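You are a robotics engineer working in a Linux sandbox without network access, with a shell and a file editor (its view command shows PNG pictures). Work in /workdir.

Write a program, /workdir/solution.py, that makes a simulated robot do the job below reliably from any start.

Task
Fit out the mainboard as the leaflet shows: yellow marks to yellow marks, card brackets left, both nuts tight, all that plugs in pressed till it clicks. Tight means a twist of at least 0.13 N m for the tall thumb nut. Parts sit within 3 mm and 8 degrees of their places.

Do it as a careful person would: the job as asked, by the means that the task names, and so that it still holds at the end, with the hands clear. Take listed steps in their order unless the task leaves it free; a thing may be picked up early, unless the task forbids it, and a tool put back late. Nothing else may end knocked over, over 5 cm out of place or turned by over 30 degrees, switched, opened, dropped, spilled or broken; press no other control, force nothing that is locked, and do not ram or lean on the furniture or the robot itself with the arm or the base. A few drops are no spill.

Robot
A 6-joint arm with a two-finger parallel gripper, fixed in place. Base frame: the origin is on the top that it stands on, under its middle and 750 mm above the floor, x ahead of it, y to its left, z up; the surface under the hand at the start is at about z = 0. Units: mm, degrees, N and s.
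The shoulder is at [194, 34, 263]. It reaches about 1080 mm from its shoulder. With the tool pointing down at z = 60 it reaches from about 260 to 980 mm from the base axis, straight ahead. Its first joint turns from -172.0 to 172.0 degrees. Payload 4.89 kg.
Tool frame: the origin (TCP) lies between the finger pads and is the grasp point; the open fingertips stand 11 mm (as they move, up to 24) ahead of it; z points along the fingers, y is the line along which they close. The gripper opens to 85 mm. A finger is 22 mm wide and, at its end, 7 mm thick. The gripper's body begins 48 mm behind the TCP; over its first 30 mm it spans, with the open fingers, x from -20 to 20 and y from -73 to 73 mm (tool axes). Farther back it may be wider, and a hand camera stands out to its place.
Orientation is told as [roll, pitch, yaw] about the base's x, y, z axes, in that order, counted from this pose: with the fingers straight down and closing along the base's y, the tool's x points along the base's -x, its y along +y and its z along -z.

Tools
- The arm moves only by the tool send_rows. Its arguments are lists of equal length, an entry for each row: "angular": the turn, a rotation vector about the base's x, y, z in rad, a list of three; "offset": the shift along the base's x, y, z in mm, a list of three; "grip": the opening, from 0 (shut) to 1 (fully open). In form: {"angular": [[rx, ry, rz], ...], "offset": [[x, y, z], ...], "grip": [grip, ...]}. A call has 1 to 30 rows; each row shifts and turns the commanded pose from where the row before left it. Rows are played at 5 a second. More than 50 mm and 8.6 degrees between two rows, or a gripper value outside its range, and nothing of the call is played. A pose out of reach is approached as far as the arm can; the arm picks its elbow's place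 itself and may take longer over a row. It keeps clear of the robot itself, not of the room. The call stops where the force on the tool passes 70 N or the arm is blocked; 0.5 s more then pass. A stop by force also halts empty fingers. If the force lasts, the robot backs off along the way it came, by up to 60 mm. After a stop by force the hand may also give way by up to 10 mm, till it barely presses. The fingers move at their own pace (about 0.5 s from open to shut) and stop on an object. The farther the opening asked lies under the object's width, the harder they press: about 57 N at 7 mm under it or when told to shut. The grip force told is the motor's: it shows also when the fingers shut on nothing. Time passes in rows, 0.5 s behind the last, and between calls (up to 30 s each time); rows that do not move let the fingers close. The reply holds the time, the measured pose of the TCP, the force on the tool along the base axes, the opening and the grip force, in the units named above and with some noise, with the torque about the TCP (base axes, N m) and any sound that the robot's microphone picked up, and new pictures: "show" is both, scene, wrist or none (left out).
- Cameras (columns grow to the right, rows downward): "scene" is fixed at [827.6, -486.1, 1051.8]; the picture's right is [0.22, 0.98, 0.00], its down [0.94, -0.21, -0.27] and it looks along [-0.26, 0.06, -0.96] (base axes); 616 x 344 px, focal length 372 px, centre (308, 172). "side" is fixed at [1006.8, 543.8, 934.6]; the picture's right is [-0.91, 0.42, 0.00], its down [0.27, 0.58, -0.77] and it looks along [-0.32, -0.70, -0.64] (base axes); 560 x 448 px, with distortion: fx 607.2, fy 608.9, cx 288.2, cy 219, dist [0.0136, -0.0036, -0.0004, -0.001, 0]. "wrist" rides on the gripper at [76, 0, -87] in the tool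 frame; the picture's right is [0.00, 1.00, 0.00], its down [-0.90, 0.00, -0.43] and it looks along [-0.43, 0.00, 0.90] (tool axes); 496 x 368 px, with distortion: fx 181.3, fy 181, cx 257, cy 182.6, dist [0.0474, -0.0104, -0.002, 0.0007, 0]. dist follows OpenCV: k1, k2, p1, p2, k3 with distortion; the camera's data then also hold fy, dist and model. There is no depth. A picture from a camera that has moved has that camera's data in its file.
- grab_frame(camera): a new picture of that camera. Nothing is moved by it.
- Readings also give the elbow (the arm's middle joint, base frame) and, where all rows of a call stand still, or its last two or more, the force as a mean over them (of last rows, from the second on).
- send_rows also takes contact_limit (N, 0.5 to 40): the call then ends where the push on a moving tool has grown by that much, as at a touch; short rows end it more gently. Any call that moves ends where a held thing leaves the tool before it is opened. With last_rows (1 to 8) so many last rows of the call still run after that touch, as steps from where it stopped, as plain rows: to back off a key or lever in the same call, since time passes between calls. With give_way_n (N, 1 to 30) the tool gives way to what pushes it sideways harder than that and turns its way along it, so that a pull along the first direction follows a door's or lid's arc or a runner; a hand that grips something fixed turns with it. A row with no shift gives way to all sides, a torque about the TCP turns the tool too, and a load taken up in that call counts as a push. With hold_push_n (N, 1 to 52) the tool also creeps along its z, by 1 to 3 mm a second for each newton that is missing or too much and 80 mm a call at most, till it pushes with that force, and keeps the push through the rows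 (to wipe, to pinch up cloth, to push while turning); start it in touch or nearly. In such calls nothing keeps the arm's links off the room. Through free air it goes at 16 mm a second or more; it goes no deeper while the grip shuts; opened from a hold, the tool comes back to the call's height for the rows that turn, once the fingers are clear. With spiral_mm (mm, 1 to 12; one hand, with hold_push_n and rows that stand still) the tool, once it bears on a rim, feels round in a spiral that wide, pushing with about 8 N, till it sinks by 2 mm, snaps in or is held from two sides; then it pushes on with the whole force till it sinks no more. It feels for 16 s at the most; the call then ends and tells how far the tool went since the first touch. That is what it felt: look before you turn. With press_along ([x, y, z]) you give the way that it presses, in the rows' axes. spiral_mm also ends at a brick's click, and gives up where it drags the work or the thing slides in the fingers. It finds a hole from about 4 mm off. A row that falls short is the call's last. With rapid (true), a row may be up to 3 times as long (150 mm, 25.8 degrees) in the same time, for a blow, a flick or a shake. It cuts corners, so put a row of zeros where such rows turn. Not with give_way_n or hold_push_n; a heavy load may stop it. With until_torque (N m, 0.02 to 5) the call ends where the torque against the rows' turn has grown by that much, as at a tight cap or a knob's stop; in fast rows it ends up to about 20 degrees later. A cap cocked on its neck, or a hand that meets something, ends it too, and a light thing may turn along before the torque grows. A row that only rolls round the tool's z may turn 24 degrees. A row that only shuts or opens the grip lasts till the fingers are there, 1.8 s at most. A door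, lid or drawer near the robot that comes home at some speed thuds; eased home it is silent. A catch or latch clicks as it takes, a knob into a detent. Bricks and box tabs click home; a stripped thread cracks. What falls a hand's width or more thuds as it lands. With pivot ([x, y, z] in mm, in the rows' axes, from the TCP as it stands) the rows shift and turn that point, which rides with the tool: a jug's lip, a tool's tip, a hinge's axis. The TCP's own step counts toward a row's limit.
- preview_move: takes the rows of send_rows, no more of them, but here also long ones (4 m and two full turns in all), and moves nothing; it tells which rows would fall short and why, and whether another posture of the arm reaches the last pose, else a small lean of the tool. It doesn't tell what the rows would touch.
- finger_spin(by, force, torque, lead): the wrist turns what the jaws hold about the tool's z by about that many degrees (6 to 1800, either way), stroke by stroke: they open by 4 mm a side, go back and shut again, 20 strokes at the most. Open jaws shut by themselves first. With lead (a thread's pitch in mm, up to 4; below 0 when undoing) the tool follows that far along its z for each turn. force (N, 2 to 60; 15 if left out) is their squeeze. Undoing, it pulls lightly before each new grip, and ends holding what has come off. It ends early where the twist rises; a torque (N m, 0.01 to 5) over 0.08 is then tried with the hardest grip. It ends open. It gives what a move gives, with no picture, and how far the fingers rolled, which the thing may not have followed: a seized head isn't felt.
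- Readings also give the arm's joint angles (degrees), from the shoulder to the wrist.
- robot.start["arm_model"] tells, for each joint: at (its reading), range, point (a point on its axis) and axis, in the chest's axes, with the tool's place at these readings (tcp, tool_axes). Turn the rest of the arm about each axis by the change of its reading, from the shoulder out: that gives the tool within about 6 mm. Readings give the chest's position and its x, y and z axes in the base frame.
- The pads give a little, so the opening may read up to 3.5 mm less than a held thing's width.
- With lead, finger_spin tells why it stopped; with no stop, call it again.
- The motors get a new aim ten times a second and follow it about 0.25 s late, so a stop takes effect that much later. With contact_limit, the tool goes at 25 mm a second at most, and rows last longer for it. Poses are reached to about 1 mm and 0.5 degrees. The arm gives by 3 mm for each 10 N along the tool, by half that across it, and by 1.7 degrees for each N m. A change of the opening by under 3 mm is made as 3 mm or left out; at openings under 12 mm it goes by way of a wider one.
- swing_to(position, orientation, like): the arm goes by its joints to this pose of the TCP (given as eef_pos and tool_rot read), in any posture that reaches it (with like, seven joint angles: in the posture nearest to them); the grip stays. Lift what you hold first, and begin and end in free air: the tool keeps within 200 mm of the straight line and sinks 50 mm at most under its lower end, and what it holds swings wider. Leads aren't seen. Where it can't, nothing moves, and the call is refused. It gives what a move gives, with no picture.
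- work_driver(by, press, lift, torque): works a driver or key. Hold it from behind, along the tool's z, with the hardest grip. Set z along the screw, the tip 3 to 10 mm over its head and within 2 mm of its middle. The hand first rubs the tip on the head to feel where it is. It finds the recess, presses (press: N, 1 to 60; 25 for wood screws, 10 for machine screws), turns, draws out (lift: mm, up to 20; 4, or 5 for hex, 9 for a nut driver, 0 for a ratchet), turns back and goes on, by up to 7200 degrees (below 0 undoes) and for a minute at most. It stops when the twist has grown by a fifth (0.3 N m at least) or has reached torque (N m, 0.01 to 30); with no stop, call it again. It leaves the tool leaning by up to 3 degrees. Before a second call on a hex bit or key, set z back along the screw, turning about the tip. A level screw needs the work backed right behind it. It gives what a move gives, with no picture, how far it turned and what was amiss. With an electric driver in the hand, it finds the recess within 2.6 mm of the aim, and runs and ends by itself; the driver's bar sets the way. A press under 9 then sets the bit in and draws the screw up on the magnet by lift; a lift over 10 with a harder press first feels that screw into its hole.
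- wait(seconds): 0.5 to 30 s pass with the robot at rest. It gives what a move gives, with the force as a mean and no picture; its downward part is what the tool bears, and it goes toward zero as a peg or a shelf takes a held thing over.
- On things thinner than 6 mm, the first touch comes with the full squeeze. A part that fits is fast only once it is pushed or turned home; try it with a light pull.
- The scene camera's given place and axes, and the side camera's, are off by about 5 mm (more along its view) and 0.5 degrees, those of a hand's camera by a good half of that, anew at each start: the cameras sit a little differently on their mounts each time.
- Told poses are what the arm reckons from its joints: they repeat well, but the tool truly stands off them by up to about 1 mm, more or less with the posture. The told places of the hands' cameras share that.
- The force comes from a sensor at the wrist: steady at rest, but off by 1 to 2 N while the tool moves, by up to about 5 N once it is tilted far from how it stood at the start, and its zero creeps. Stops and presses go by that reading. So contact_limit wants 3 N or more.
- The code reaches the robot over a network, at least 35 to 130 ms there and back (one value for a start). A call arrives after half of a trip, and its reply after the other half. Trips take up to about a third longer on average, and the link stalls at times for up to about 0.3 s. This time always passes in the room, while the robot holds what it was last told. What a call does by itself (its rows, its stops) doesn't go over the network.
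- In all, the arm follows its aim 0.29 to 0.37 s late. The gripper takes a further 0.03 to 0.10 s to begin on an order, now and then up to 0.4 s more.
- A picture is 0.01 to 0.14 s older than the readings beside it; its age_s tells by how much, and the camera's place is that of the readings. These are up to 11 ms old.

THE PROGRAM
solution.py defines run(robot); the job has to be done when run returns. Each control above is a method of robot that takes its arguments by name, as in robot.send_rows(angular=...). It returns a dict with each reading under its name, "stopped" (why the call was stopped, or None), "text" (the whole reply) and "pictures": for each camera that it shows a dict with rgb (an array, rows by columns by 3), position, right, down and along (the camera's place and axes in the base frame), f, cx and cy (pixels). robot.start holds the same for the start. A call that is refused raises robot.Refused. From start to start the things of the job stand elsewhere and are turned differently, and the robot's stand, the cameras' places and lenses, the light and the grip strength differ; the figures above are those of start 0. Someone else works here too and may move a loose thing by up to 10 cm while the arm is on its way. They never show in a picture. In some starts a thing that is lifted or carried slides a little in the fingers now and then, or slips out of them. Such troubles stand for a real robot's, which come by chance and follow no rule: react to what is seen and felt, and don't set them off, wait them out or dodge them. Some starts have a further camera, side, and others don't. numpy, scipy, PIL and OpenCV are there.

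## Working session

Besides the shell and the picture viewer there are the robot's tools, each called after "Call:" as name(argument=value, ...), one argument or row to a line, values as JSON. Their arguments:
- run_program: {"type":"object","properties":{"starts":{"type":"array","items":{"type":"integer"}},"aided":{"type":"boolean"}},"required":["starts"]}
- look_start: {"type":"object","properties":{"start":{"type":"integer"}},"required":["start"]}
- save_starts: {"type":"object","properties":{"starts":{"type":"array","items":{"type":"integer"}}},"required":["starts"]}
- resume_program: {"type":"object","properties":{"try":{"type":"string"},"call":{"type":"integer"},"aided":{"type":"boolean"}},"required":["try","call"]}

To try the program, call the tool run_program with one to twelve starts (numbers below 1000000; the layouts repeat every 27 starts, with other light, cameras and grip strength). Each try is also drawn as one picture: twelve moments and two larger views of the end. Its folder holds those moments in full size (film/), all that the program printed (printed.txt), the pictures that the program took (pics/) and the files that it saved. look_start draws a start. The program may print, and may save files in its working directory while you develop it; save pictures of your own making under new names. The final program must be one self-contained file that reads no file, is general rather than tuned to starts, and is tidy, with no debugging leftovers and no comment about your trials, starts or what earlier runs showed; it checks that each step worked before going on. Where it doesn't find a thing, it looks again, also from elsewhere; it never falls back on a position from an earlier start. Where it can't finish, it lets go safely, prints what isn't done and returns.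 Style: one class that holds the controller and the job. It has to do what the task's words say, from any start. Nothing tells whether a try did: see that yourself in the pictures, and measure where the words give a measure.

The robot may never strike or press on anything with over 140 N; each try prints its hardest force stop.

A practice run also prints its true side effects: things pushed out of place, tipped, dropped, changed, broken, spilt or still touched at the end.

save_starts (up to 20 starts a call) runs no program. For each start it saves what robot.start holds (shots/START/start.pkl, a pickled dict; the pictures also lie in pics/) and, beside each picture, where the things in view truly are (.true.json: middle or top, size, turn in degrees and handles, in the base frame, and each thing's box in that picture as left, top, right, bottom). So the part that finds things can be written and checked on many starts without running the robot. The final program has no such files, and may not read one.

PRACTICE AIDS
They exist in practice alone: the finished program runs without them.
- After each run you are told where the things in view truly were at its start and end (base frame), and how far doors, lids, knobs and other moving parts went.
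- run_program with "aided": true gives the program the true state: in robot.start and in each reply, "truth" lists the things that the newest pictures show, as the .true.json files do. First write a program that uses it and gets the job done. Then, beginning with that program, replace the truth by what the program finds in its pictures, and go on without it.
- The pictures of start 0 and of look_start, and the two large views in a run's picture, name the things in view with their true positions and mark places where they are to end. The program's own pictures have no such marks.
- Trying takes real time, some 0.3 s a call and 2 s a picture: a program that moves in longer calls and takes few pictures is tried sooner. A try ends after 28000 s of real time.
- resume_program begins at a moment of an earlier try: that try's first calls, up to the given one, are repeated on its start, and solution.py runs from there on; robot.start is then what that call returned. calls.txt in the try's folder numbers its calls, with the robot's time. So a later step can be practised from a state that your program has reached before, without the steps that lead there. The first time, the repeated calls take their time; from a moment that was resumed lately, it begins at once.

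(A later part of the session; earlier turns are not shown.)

```bash
cd /workdir && wc -l src/*.py *.py && cat build.sh
```

```text
   389 src/a_geometry.py
   223 src/b_models.py
   299 src/c_finding.py
    46 src/d_grips.py
   161 src/e_motion.py
   139 src/f_seeing.py
   162 src/g_handling.py
    23 ba.py
    31 ba1.py
    32 d6.py
    41 dev.py
    14 fake.py
    66 hook.py
    15 lg.py
    19 m1.py
    13 m2.py
    26 m3.py
    31 m4.py
    12 m5.py
    12 m6.py
     7 m7.py
     9 m8.py
    39 pfit.py
    24 rect.py
     9 sheet.py
  1452 solution.py
    20 t1.py
    13 t10.py
    22 t11.py
    18 t2.py
     4 t3.py
    25 t4.py
    26 t5.py
    10 t6.py
     6 t7.py
    10 t8.py
    24 t9.py
     6 up.py
    22 x1.py
    30 x2.py
    47 xlib.py
  3577 total
#!/bin/bash
# build.sh            -> clean solution.py ; build.sh file.py -> solution.py with that dev script appended
cd /workdir; cat src/*.py > solution.py
if [ -n "$1" ]; then printf '\n\nexec(compile(open("/workdir/hook.py").read(),"hook.py","exec"))\n' >> solution.py; cat $1 >> solution.py; fi
python -m py_compile solution.py
```

```bash
cd /workdir && cat src/a_geometry.py src/b_models.py
```

```text
"""Fits out a mainboard as its leaflet shows.

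Every part is a small model made of boxes and rods. The hand camera is calibrated on the board,
parts are found by fitting their edges to its pictures, and each one is looked at again in the
fingers before it is lowered into its seat by feel. Units are mm, degrees and N.
"""
from collections import namedtuple
from functools import lru_cache
from itertools import compress, count as counting
from types import SimpleNamespace as Record

import cv2
import numpy as np
from scipy import ndimage, optimize
from scipy.spatial import cKDTree
from scipy.spatial.transform import Rotation

# ---------------------------------------------------------------- poses (4 x 4 matrices)

UP = np.array([0.0, 0.0, 1.0])


def shift(x=0.0, y=0.0, z=0.0):
    pose = np.eye(4)
    pose[:3, 3] = x, y, z
    return pose


def turn(axis, degrees):
    pose = np.eye(4)
    pose[:3, :3] = Rotation.from_euler(axis, degrees, degrees=True).as_matrix()
    return pose


def place(x, y, z, yaw=0.0):
    return shift(x, y, z) @ turn("z", yaw)


def inverse(pose):
    return np.linalg.inv(pose)


def carry(pose, points):
    return np.asarray(points, float) @ pose[:3, :3].T + pose[:3, 3]


def centre(thing):
    return carry(thing.pose, thing.model.middle)


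def nudged(pose, step, about=None):
    """The pose shifted by step[:3] and turned by step[3:] (degrees) about a point."""
    about = pose[:3, 3] if about is None else about
    rotation = Rotation.from_rotvec(step[3:6], degrees=True).as_matrix()
    moved = np.eye(4)
    moved[:3, :3] = rotation @ pose[:3, :3]
    moved[:3, 3] = rotation @ (pose[:3, 3] - about) + about + step[:3]
    return moved


def difference(start, end):
    """The step that nudges one pose into another."""
    rotation = Rotation.from_matrix(end[:3, :3] @ start[:3, :3].T)
    return np.r_[end[:3, 3] - start[:3, 3], rotation.as_rotvec(degrees=True)]


def length(vectors):
    return np.linalg.norm(vectors, axis=-1)


def unit(vectors):
    return vectors / np.maximum(length(vectors), 1e-9)[..., None]


def heading(vector):
    return float(np.degrees(np.arctan2(vector[1], vector[0])))


def wrap(degrees, period=360.0):
    return (degrees + period / 2) % period - period / 2


def lean(pose):
    """How far a pose's z axis stands off the vertical."""
    return float(np.degrees(np.arccos(np.clip(pose[2, 2], -1, 1))))


# ---------------------------------------------------------------- shapes

Solid = namedtuple("Solid", "round middle half bore tint edges")


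def box(width, depth, low, high, x=0.0, y=0.0, bore=None, tint=None, edges="all"):
    """A block, or with a bore (width, depth) a rim. edges: which of them show in pictures."""
    return Solid(False, np.array([x, y, (low + high) / 2]),
                 np.array([width, depth, high - low]) / 2,
                 None if bore is None else np.array(bore) / 2, tint, edges)


def rod(diameter, low, high, x=0.0, y=0.0, bore=None, tint=None, edges="all"):
    """An upright cylinder, or with a bore a tube."""
    bore = None if bore is None else (bore, bore)
    return box(diameter, diameter, low, high, x, y, bore, tint, edges)._replace(round=True)


def distance(solids, points):
    """Signed distance from points to the nearest of the solids."""
    least = np.full(points.shape[:-1], np.inf)
    for solid in solids:
        local = np.abs(points - solid.middle)
        if solid.round:
            radius = np.hypot(local[..., 0], local[..., 1])
            out = np.stack([radius - solid.half[0], local[..., 2] - solid.half[2]], -1)
        else:
            out = local - solid.half
        gap = length(np.maximum(out, 0)) + np.minimum(out.max(-1), 0)
        if solid.bore is not None:
            inside = solid.bore[0] - radius if solid.round else (solid.bore - local[..., :2]).min(-1)
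            gap = np.maximum(gap, inside)
        least = np.minimum(least, gap)
    return least


def crossing(is_round, half, starts, rays):
    """Where rays enter and leave a box or an upright cylinder that lies about the origin."""
    rays = np.where(np.abs(rays) < 1e-9, 1e-9, rays)
    first, second = (-half - starts) / rays, (half - starts) / rays
    enter, leave = np.minimum(first, second).max(-1), np.maximum(first, second).min(-1)
    if is_round:
        a = (rays[:, :2] ** 2).sum(-1)
        b = (rays[:, :2] * starts[:, :2]).sum(-1)
        c = (starts[:, :2] ** 2).sum(-1) - half[0] ** 2
        root = np.sqrt(np.maximum(b * b - a * c, 0))
        enter, leave = np.maximum(enter, (-b - root) / a), np.minimum(leave, (-b + root) / a)
    return enter, leave


def hidden(solids, points, eye):
    """Which points the solids hide from the eye."""
    covered = np.zeros(len(points), bool)
    rays = eye - points
    ends = np.vstack([points, eye])
    middles, halves = np.array([(solid.middle, solid.half) for solid in solids]).swapaxes(0, 1)
    between = ((middles + halves > ends.min(0)) & (middles - halves < ends.max(0))).all(1)
    for solid in compress(solids, between):
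        starts = points - solid.middle
        enter, leave = crossing(solid.round, np.maximum(solid.half - 0.06, 0.01), starts, rays)
        enter, leave = np.maximum(enter, 0), np.minimum(leave, 1)
        hit = leave > enter
        if solid.bore is not None and hit.any():
            free_from, free_to = crossing(solid.round, np.r_[solid.bore + 0.06, 1e4], starts, rays)
            hit &= (free_from > enter) | (free_to < leave)
        covered |= hit
    return covered


def skin(solid, spacing):
    """Points all over a solid's faces."""
    axes = [np.linspace(-1, 1, max(int(2 * half / spacing + 1.5), 2)) for half in solid.half]
    grid = np.stack(np.meshgrid(*axes), -1).reshape(-1, 3)
    grid = grid[np.abs(grid).max(1) > 0.999]
    if solid.round:
        grid[:, :2] = unit(grid[:, :2]) * np.abs(grid[:, :2]).max(1, keepdims=True)
    points = grid * solid.half + solid.middle
    return points[distance([solid], points) < 0.05]


def stroke(start, end):
    """Points along a straight edge, as rows of point, direction and the length each stands for."""
    start, end = np.asarray(start, float), np.asarray(end, float)
    size = length(end - start)
    if size < 2.4:
        return np.zeros((0, 7))
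    count = int(np.clip(size / 1.3, 2, 22))
    margin = min(0.8 / size, 0.2)
    along = margin + (1 - 2 * margin) * (np.arange(count) + 0.5) / count
    rest = np.r_[(end - start) / size, min(size / count, 2.5)]
    return np.c_[start + np.outer(along, end - start), np.tile(rest, (count, 1))]


def outline(is_round, middle, half, z):
    if is_round:
        count = int(np.clip(half[0] * 4.8, 12, 48))
        angle = np.arange(count) * 2 * np.pi / count
        cos, sin, zero = np.cos(angle), np.sin(angle), np.zeros(count)
        share = min(2 * np.pi * half[0] / count, 2.5)
        return np.c_[middle[0] + half[0] * cos, middle[1] + half[0] * sin, zero + z,
                     -sin, cos, zero, zero + share]
    return polygon([(middle[0] + i * half[0], middle[1] + j * half[1])
                    for i, j in ((1, 1), (-1, 1), (-1, -1), (1, -1))], z)


def polygon(corners, z):
    return np.vstack([stroke((*a, z), (*b, z)) for a, b in zip(corners, corners[1:] + corners[:1])])


def shape(solids, marks=()):
    """A model: its solids, its fixed edges, its corners and its middle."""
    edges, corners = list(marks), []
    for solid in solids:
        low, high = solid.middle[2] - solid.half[2], solid.middle[2] + solid.half[2]
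        if solid.round:
            foot = outline(True, solid.middle, solid.half, 0)[:, :2]
        else:
            foot = solid.middle[:2] + solid.half[:2] * np.array([(1, 1), (-1, 1), (-1, -1), (1, -1)])
        corners += [(*point, z) for point in foot for z in (low, high)]
        for z in {"all": (high, low), "top": (high,), "none": ()}[solid.edges]:
            edges += [outline(solid.round, solid.middle, half, z)
                      for half in (solid.half, solid.bore) if half is not None]
        if solid.edges == "all" and not solid.round:
            edges += [stroke((*point, low), (*point, high)) for point in foot]
    corners = np.array(corners)
    middle = (corners.min(0) + corners.max(0)) / 2
    radius = length(corners - middle).max()
    return Record(solids=solids, edges=np.vstack(edges + [np.zeros((0, 7))]), corners=corners,
                  middle=middle, half=corners.max(0) - middle, radius=radius,
                  skin=np.vstack([skin(solid, 2 + radius / 10) for solid in solids]))


def edges_from(model, eye):
    """The model's edges, with the flanks of its rods as they show from the eye."""
    edges = [model.edges]
    for solid in model.solids:
        toward = (eye - solid.middle)[:2]
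        if solid.round and solid.edges == "all" and length(toward) > solid.half[0] + 1:
            spread = np.arccos(solid.half[0] / length(toward))
            for angle in np.arctan2(toward[1], toward[0]) + np.array([spread, -spread]):
                foot = solid.middle + solid.half[0] * np.array([np.cos(angle), np.sin(angle), 0])
                edges.append(stroke(foot - solid.half * UP, foot + solid.half * UP))
    return np.vstack(edges)


# ---------------------------------------------------------------- pictures


def make_view(picture, gain=1.0):
    pose = shift(*picture["position"])
    axes = np.transpose([picture["right"], picture["down"], picture["along"]])
    pose[:3, :3] = Rotation.from_matrix(axes).as_matrix()
    return Record(pose=pose, focal=np.array([picture["f"], picture.get("fy", picture["f"])]),
                  centre=np.array([picture["cx"], picture["cy"]]) - 0.5,
                  distortion=np.array(picture.get("dist", np.zeros(5)), float),
                  image=(picture["rgb"] * gain).astype(np.float32), blockers=[], cache={})


def project(view, points):
    """Pixel (column, row) of each point; far outside the picture if it can't be seen."""
    local = (np.asarray(points, float) - view.pose[:3, 3]) @ view.pose[:3, :3]
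    depth = np.maximum(local[..., 2], 1e-3)
    x, y = np.clip(local[..., 0] / depth, -2, 2), np.clip(local[..., 1] / depth, -2, 2)
    k1, k2, p1, p2, k3 = view.distortion
    r2 = x * x + y * y
    gain = 1 + r2 * (k1 + r2 * (k2 + r2 * k3))
    flat = np.stack([x * gain + 2 * p1 * x * y + p2 * (r2 + 2 * x * x),
                     y * gain + p1 * (r2 + 2 * y * y) + 2 * p2 * x * y], -1)
    return np.where((r2 < 4)[..., None], flat * view.focal + view.centre, -1e4)


def sight(view, pixels):
    """The direction in which each pixel looks."""
    matrix = np.diag([*view.focal, 1.0])
    matrix[:2, 2] = view.centre
    flat = cv2.undistortPoints(np.asarray(pixels, float).reshape(-1, 1, 2), matrix, view.distortion)
    return unit(np.c_[flat[:, 0], np.ones(len(flat))] @ view.pose[:3, :3].T)


def on_level(view, pixels, z):
    rays = sight(view, pixels)
    return view.pose[:3, 3] + rays * (z - view.pose[2, 3]) / rays[:, 2:]


def sample(image, pixels, smoothly=cv2.INTER_LINEAR):
    """The image's values at any array of pixels."""
    flat = pixels.reshape(-1, 2).astype(np.float32)
    padded = np.zeros((max(1, -(-len(flat) // 1024)) * 1024, 2), np.float32)
    padded[:len(flat)] = flat
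    values = cv2.remap(image, padded.reshape(-1, 1024, 2), None, smoothly,
                       borderMode=cv2.BORDER_REPLICATE)
    values = values.reshape((-1,) + image.shape[2:])[:len(flat)]
    return values.reshape(pixels.shape[:-1] + image.shape[2:])


def framed(view, pixels, margin=3):
    rows, columns = view.image.shape[:2]
    return ((pixels > margin) & (pixels < (columns - 1 - margin, rows - 1 - margin))).all(-1)


def in_sight(view, points, others=()):
    """Which points lie in the picture with neither the hand nor other things before them."""
    seen = framed(view, project(view, points))
    eye = view.pose[:3, 3]
    for thing in [*view.blockers, *others]:
        if seen.any():
            back = inverse(thing.pose)
            seen[seen] = ~hidden(thing.model.solids, carry(back, points[seen]), carry(back, eye))
    return seen


def in_the_way(views, things, point, radius):
    """The things that may stand between a view and what lies within a radius of a point."""
    if not things:
        return []
    lines = np.vstack([np.linspace(point, view.pose[:3, 3], 20) for view in views])
    return [thing for thing in things if
            (np.abs(carry(inverse(thing.pose), lines) - thing.model.middle)
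             < thing.model.half + radius + 8).all(1).any()]


def visible_edges(view, model, pose, others=()):
    eye = carry(inverse(pose), view.pose[:3, 3])
    edges = edges_from(model, eye)
    edges = edges[~hidden(model.solids, edges[:, :3], eye)]
    return edges[in_sight(view, carry(pose, edges[:, :3]), others)]


def drawn(view, edges, pose):
    """Edge points in the room and in the picture, their normals there and their share of it."""
    points = carry(pose, edges[:, :3])
    pixels = project(view, points)
    along = (project(view, points + 0.1 * edges[:, 3:6] @ pose[:3, :3].T) - pixels) / 0.1
    normals = unit(along)[:, ::-1] * (1, -1)
    shares = np.minimum(length(along) * edges[:, 6], 3.0)
    cells = np.unique(np.floor(pixels / 2) @ (1, 4096), return_inverse=True)[1]
    return points, pixels, normals, shares / np.maximum(np.bincount(cells, shares) / 3, 1)[cells]


def pixel_rates(view, points):
    """How each point's pixel moves with a shift of the point: points x 2 x 3."""
    pixels = project(view, points)
    return np.stack([project(view, points + 0.1 * axis) - pixels for axis in np.eye(3)], -1) / 0.1


def steps_across(view, pixels, normals, reach):
    """The colour steps met on a short line across each edge point: their offsets and strengths."""
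    offsets = np.arange(-reach - 1.5, reach + 1.6, 0.5)
    line = pixels[:, None] + offsets[:, None] * normals[:, None]
    along = (normals[:, ::-1] * (1, -1))[:, None]
    colours = sum(sample(view.image, line + k * along, cv2.INTER_CUBIC) for k in (-0.8, 0, 0.8)) / 3
    slope = length(colours[:, 2:] - colours[:, :-2])
    before, here, after = slope[:, :-2], slope[:, 1:-1], slope[:, 2:]
    peak = (here >= before) & (here > after)
    fine = 0.25 * (after - before) / np.maximum(2 * here - before - after, 1e-6)
    strongest = ndimage.maximum_filter1d(here, 11, axis=1)
    strength = here ** 2 / (here ** 2 + 7.0 ** 2 + (0.3 * strongest) ** 2)
    return offsets[2:-2] + np.where(peak, fine, 0), np.where(peak, strength, 0)


def fit_edges(views, model, pose, doubt, reach=(4.0, 2.0), others=(), prior=None):
    """Moves a pose till the model's edges lie on the pictures' edges.

    doubt: how far the pose may be off the prior, as three shifts and three turns along the
    room's axes, or as a matrix whose columns are such steps. The score tells which part of
    the edges was found.
    """
    doubt = np.asarray(doubt, float)
    doubt = np.diag(doubt) if doubt.ndim == 1 else doubt
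    centring = shift(*model.middle)
    others = in_the_way(views, others, carry(pose, model.middle), model.radius)
    pose = pose @ centring
    prior = pose if prior is None else prior @ centring
    for span in reach:
        rates, offsets, strengths, shares = [], [], [], []
        for view in views:
            placed = pose @ inverse(centring)
            points, pixels, normals, share = drawn(
                view, visible_edges(view, model, placed, others), placed)
            push = np.einsum("ni,nij->nj", normals, pixel_rates(view, points))
            rates.append(np.c_[push, np.radians(np.cross(points - pose[:3, 3], push))])
            offset, strength = steps_across(view, pixels, normals, span + 1)
            offsets.append(offset), strengths.append(strength), shares.append(share)
        rates, offsets, strengths, shares = map(np.concatenate, (rates, offsets, strengths, shares))
        if len(shares) < 8:
            return Record(pose=pose @ inverse(centring), score=0.0, seen=0.0, spread=doubt)
        back = difference(pose, prior)
        step = back - doubt @ np.linalg.lstsq(doubt, back, rcond=1e-6)[0]
        basis = rates @ doubt
        for width in np.geomspace(span * 0.6, max(span * 0.2, 0.45), 7):
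            moved = (rates @ step)[:, None]
            votes = strengths * np.exp(-0.5 * ((offsets - moved) / width) ** 2)
            total = votes.sum(1)
            aims = (votes * offsets).sum(1) / np.maximum(total, 1e-9)
            weights = shares * total / (total + 0.25) / (12 * width ** 2)
            normal = basis.T @ (basis * weights[:, None]) + np.eye(doubt.shape[1])
            step = back + doubt @ np.linalg.solve(normal, basis.T @ (weights * (aims - rates @ back)))
        pose = nudged(pose, step)
    misses = offsets - (rates @ step)[:, None]
    found = (strengths * np.exp(-0.5 * (misses / 0.7) ** 2)).max(1)
    return Record(pose=pose @ inverse(centring), score=float(found @ shares / shares.sum()),
                  seen=float(shares.sum()), spread=doubt @ np.linalg.cholesky(inverse(normal)))


# ---------------------------------------------------------------- the things
# The mat's origin lies on its top, under the middle of the board's usual place, and its axes are
# the leaflet's: x to the right, y up the page. The board has the same axes, with its origin on
# its green card. A part's origin is the middle of its underside; it is mounted without a turn.

MAT_THICKNESS = 6.0
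CARD_LEVEL = 16.7
HOLDER_LEVEL = 8.0
PAIR = (1, -1)

MAT = shape([box(920, 400, -MAT_THICKNESS, 0, y=-40, tint="mat", edges="top")])
LEAFLET_SPACE = shape([box(580, 120, 0, 305, y=60)])
LEAFLET_FOOT = shift(0, 185, -MAT_THICKNESS) @ turn("x", -24)

SOCKET_Y = 56.0
STUD_YS = (4.0, 108.0)
STICK_XS = (-58.0, 58.0, -84.0, 84.0)
BOARD = shape(
    [box(269.5, 269.5, -CARD_LEVEL, -7.7, edges="top"),
     box(243.8, 243.8, -1.6, 0, tint="green", edges="top"),
     box(43.5, 43.5, 0, 2.2, y=SOCKET_Y),
     box(34.2, 34.2, 2.2, 2.9, y=SOCKET_Y, tint="yellow", edges="top"),
     box(36.2, 36.2, 0, 4, 62, -58, bore=(32.6, 32.6)),
     rod(24.8, 0, 4.3, 32, -104, bore=20.9),
     rod(21, 0, 2, 32, -104, edges="none"),
     box(18.2, 10.9, 0, 10.5, 106, -58),
     box(14.3, 11.3, 0, 6.4, 72, -104),
     box(19.3, 11.3, 0, 6.4, 104, -104),
     box(17.4, 99.4, 0, 21.3, -112.8, 50, tint="white"),
     box(9.8, 54.8, 0, 13, 111.9, 57.4, tint="white")]
    + [box(size - 0.1, 7.8, 0, 7.2, size / 2 - 88.1, y, tint="white")
       for size, y in ((95.5, -42), (45.5, -81), (31.5, -109))]
    + [box(7.7, 139.2, 0, 6, x, 48) for x in STICK_XS]
    + [box(7.5, 3.7, 0, 8.7, x, 119.5, tint="yellow") for x in STICK_XS]
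    + [rod(4.9, 0, 26, y=y) for y in STUD_YS]
    + [rod(5.4, 0, 7.1, 40 * side, y, edges="top") for side in PAIR for y in (98, 106, 114)],
    [polygon([(-36.8, 14.2), (-23, 14.2), (-36.8, 28)], 0.1), outline(False, (62, -58), (9, 9), 0.1)]
    + [outline(True, (116 * i, 116 * j), (2.95,), 1.3) for i in PAIR for j in PAIR])


def holder(x, y, width, depth, *fittings):
    slab = box(width, depth, 0, HOLDER_LEVEL, x, y, tint="pink")
    return shape([slab] + [fitting._replace(tint="pink") for fitting in fittings])


HOLDERS = [
    holder(-300, 50, 180, 180, box(117, 22, 8, 16, -297, 105), box(67, 20, 8, 16, -322.3, 47),
           box(53, 20, 8, 16, -329.5, -9)),
    holder(-270, -115, 170, 80, box(23, 72, 8, 18, -270, -115), box(24, 24, 8, 18, -329, -115),
           rod(12, 8, 18, -208, -115)),
    holder(300, 45, 160, 160, *(box(18, 148, 8, 15.5, 243 + 38 * k, 45) for k in range(4))),
    holder(270, -90, 130, 40, *(box(size, 16.5, 8, 15, x, -90)
                                for size, x in ((20, 225), (25, 270), (24, 315)))),
    holder(220, -180, 160, 40, *(rod(3.5, 8, 16, 160 + 40 * k, -180) for k in range(4)))]
SLABS = shape([model.solids[0] for model in HOLDERS])
BENCH = shape([box(980, 430, -10, -MAT_THICKNESS, y=-25, tint="wood"), BOARD.solids[1]._replace(
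    middle=UP)] + MAT.solids + SLABS.solids)


def card(blade, left, right, thickness, middle, bracket, tint):
    return shape([box(blade, 1.6, 0, 8, edges="none"),
                  box(right - left, thickness, 8, 62.8, (left + right) / 2, middle, tint=tint),
                  box(right - left, 1.6, 62.8, 64.3, (left + right) / 2),
                  box(1, 18, 8, 75.7, left - 0.7, bracket)])


def blade_marks():
    corners = np.array([(10.5, 3.4, 0), (25.2, 5.8, 0), (25.2, -5.8, 0), (10.5, -3.4, 0)])
    return [polygon([tuple(p[:2]) for p in carry(turn("z", k * 360 / 7), corners)], 19)
            for k in range(7)]


def kind(name, model, ways, pinches, reach, seats, mouth, homes=(), clicks=True, flips=False,
         proud=0.0):
    """What there is to know of a part.

    ways: in how many turns it fits (0: in any). pinches: where the fingers may take it, as the
    turn of their closing line off its y axis (None: any), the width there and the middle. reach:
    how high above its underside the fingertips stay. seats: its places on the board. mouth: how far
    above such a place it would stand on the rim. homes: where on the mat it is kept.
    """
    return Record(name=name, model=model, ways=ways, pinches=pinches, reach=reach, mouth=mouth,
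                  seats=[shift(*seat) for seat in seats], homes=[place(*home) for home in homes],
                  clicks=clicks, flips=flips, proud=proud, room=4, squeeze=7)


PROCESSOR = kind(
    "processor",
    shape([box(37.5, 37.5, 0, 1.6), box(35.3, 35.3, 1.6, 4.2, tint="metal"),
           box(6, 6, 4.2, 4.25, -13.6, -13.6, tint="yellow", edges="none")],
          [stroke((-17.4, -2.6, 4.3), (-2.6, -17.4, 4.3))]),
    ways=1, pinches=[(90, 37.5, 0, 0, 1), (0, 37.5, 0, 0, 1)], reach=-0.2,
    seats=[(0, SOCKET_Y, 2.9)], mouth=2.2, homes=[(-329, -115, 18, 90)], clicks=False)
SPACER = kind(
    "spacer", shape([rod(14, 0, 13, bore=5.7, tint="white")]),
    ways=0, pinches=[(None, 14, 0, 0, 6.5)], reach=3,
    seats=[(0, y, 0) for y in STUD_YS], mouth=27, clicks=False, flips=True)
FRAME = kind(
    "socket frame", shape([box(56.4, 56.4, 0, 6.5, bore=(44.4, 44.4), tint="red")]),
    ways=4, pinches=[(90, 56.4, 0, 0, 3), (0, 56.4, 0, 0, 3)], reach=1,
    seats=[(0, SOCKET_Y, 0)], mouth=5.1, homes=[(-270, -115, 18, 0)], clicks=False, flips=True)
SINK = kind(
    "heat sink",
    shape([box(56, 56, 9.6, 32, tint="metal"), box(20, 124, 6, 8.8, tint="metal"),
           box(34, 34, 0, 6, edges="none")],
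          [outline(True, (0, 52 * side), (3.5,), 8.9) for side in PAIR]),
    ways=2, pinches=[(90, 56, 0, 0, 21)], reach=15,
    seats=[(0, SOCKET_Y, 7.1)], mouth=14, homes=[(-90, -185, 0, 90)], clicks=False)
NUT = kind(
    "thumb nut", shape([rod(13, 0, 25.4, tint="metal"), rod(21.8, 25.4, 41, tint="metal")]),
    ways=0, pinches=[(None, 21.8, 0, 0, 33)], reach=26,
    seats=[(0, y, 16) for y in STUD_YS], mouth=11, clicks=False)
FAN = kind(
    "fan",
    shape([box(60, 60, 5.8, 20, tint="dark"), rod(21, 20, 20.05, tint="white", edges="none")]
          + [box(2, 44, 0, 5.8, 29.2 * side) for side in PAIR],
          [outline(True, (0, 0), (27.8,), 20.1)] + blade_marks()),
    ways=2, pinches=[(90, 60, 0, 0, 13)], reach=6,
    seats=[(0, SOCKET_Y, 33.3)], mouth=5.8, homes=[(50, -185, 0, 0)])
STICK = kind(
    "memory stick",
    shape([box(1.4, 133, 0, 7, edges="none"), box(6.8, 113, 7, 35.5, y=-10, tint="blue"),
           box(6.8, 20, 7, 35.5, y=56.5, tint="yellow")]),
    ways=1, pinches=[(90, 6.8, 0, 0, 22)], reach=22,
    seats=[(x, 48, 1) for x in STICK_XS], mouth=5.5,
    homes=[(243 + 38 * k, 45, 8, 0) for k in range(4)])
CELL = kind(
    "coin cell",
    shape([rod(20, 0, 3.2, tint="metal")]),
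    ways=0, pinches=[(None, 20, 0, 0, 1.6)], reach=1.2,
    seats=[(32, -104, 2)], mouth=2.3, homes=[(-208, -115, 18, 0)], proud=1.7)
COOLER = kind(
    "chipset cooler",
    shape([box(30, 30, 0, 16, tint="copper")],
          [outline(False, (6.49 * i, 6.49 * j), (2.08, 2.08), 16.1)
           for i in range(-2, 3) for j in range(-2, 3)]),
    ways=4, pinches=[(90, 30, 0, 0, 8), (0, 30, 0, 0, 8)], reach=6,
    seats=[(62, -58, 0)], mouth=4)
BOOT_STICK = kind(
    "boot stick", shape([box(12, 4.5, 0, 12), box(18, 9, 12, 44, tint="orange")]),
    ways=2, pinches=[(0, 9, 0, 0, 30), (90, 18, 0, 0, 30)], reach=24,
    seats=[(106, -58, 1)], mouth=9.5, homes=[(315, -90, 8, 0)])
SWITCH = kind(
    "power switch",
    shape([box(13, 4.8, 0, 7, tint="dark"), box(16, 14, 7, 20, tint="green"), rod(9, 20, 21.6)]),
    ways=2, pinches=[(0, 14, 0, 0, 13.5), (90, 16, 0, 0, 13.5)], reach=9,
    seats=[(104, -104, 0.5)], mouth=6)
BEEPER = kind(
    "beeper", shape([box(8, 4.8, 0, 7.3, tint="dark"), rod(15, 7.3, 20.7, tint="dark")]),
    ways=2, pinches=[(None, 15, 0, 0, 14)], reach=9,
    seats=[(72, -104, 0.5)], mouth=6)
GRAPHICS_CARD = kind(
    "graphics card", card(89, -77.7, 72.8, 13, -5.8, -5.8, "dark"),
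    ways=1, pinches=[(0, 13, 0, -5.8, 50)], reach=40,
    seats=[(-40.4, -42, 1)], mouth=6.3, homes=[(-297.2, 106.9, 8, 0)])
SOUND_CARD = kind(
    "sound card", card(39, -52.5, 71.8, 8.7, -0.5, -3.5, "red"),
    ways=1, pinches=[(0, 8.7, 0, -0.5, 50)], reach=40,
    seats=[(-65.4, -81, 1)], mouth=6.3, homes=[(-322.3, 49.9, 8, 0)])
NETWORK_CARD = kind(
    "network card", card(25, -45.5, 38.8, 8.7, -0.5, -3.5, "teal"),
    ways=1, pinches=[(0, 8.7, 0, -0.5, 50)], reach=40,
    seats=[(-72.4, -109, 1)], mouth=6.3, homes=[(-329.5, -5.3, 8, 0)])
LEAFLET_ORDER = [PROCESSOR, SPACER, FRAME, SINK, NUT, FAN, STICK, CELL, COOLER, BOOT_STICK, SWITCH,
                 BEEPER, GRAPHICS_CARD, SOUND_CARD, NETWORK_CARD]


# ---------------------------------------------------------------- the robot

FULL_OPENING = 85.0
CAMERA_SPOT = np.array([76.0, 0.0, -86.0])
UPPER_ARM, FOREARM, ARM_OFFSET, WRIST_LINK, HAND_LENGTH = 425.0, 392.0, 134.0, 100.0, 242.0


def aimed(yaw, tilt=0.0):
    """The tool pointing down, its camera looking toward yaw, the fingers swung that way by tilt."""
    return turn("z", yaw) @ turn("y", 180 - tilt)


def fingertip(opening):
    """How far the fingertips stand ahead of the TCP."""
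    return np.sqrt(57.0 ** 2 - (opening / 2 - 6.5) ** 2) - 32.8


@lru_cache
def hand(opening):
    """The gripper's shape in the tool's axes, with points on its skin."""
    tip, half = fingertip(opening), opening / 2
    solids = [box(39, 2 * max(half + 30, 62), -100, tip - 54), rod(76, -200, -100),
              box(24, 36, -125, -82, -44)]
    for side in PAIR:
        solids += [box(22, 7, tip - 38, tip, y=side * (half + 3.5)),
                   box(15, 6, tip - 40, tip - 7, y=side * (half + 10)),
                   box(30, 30, tip - 54, tip - 38, y=side * (half + 15))]
    model = shape(solids)
    camera = box(34, 50, -122, -80, 83)
    model.skin = np.vstack([skin(solid, 3.5) for solid in solids[3::3]]
                           + [skin(solid, 7) for solid in solids[4::3]]
                           + [skin(solid, 16) for solid in solids[:3] + solids[5::3] + [camera]])
    return model


def posture(base, tool):
    """The first and last joints' angles, points along the arm, and what it has to spare."""
    forward = tool[:3, 2]
    wrist = tool[:3, 3] - HAND_LENGTH * forward - base
    swing = heading(wrist) - np.degrees(np.arcsin(min(ARM_OFFSET / length(wrist[:2]), 1)))
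    outward, sideways = turn("z", swing)[:3, :2].T
    link = unit(np.cross(forward, sideways))
    inner = wrist - WRIST_LINK * link
    end = inner - ARM_OFFSET * sideways
    span = length(end)
    bend = np.clip((UPPER_ARM ** 2 + span ** 2 - FOREARM ** 2) / (2 * UPPER_ARM * span), -1, 1)
    rise = np.arctan2(end[2], end @ outward) + np.arccos(bend)
    elbow = UPPER_ARM * (np.cos(rise) * outward + np.sin(rise) * UP)
    joints = [wrist + 70 * forward, wrist - 20 * forward, wrist, inner, end - 20 * sideways, end, elbow]
    spine = np.vstack([np.linspace(a, b, int(length(b - a) / 40) + 2)
                       for a, b in zip(joints, joints[1:])])
    roll = np.degrees(np.arctan2(link @ tool[:3, 1], -link @ tool[:3, 0]))
    spare = min(UPPER_ARM + FOREARM - span, span - 240, 175 - abs(roll), length(wrist[:2]) - 210)
    return Record(swing=swing, roll=roll, spine=spine + base, spare=spare)
```

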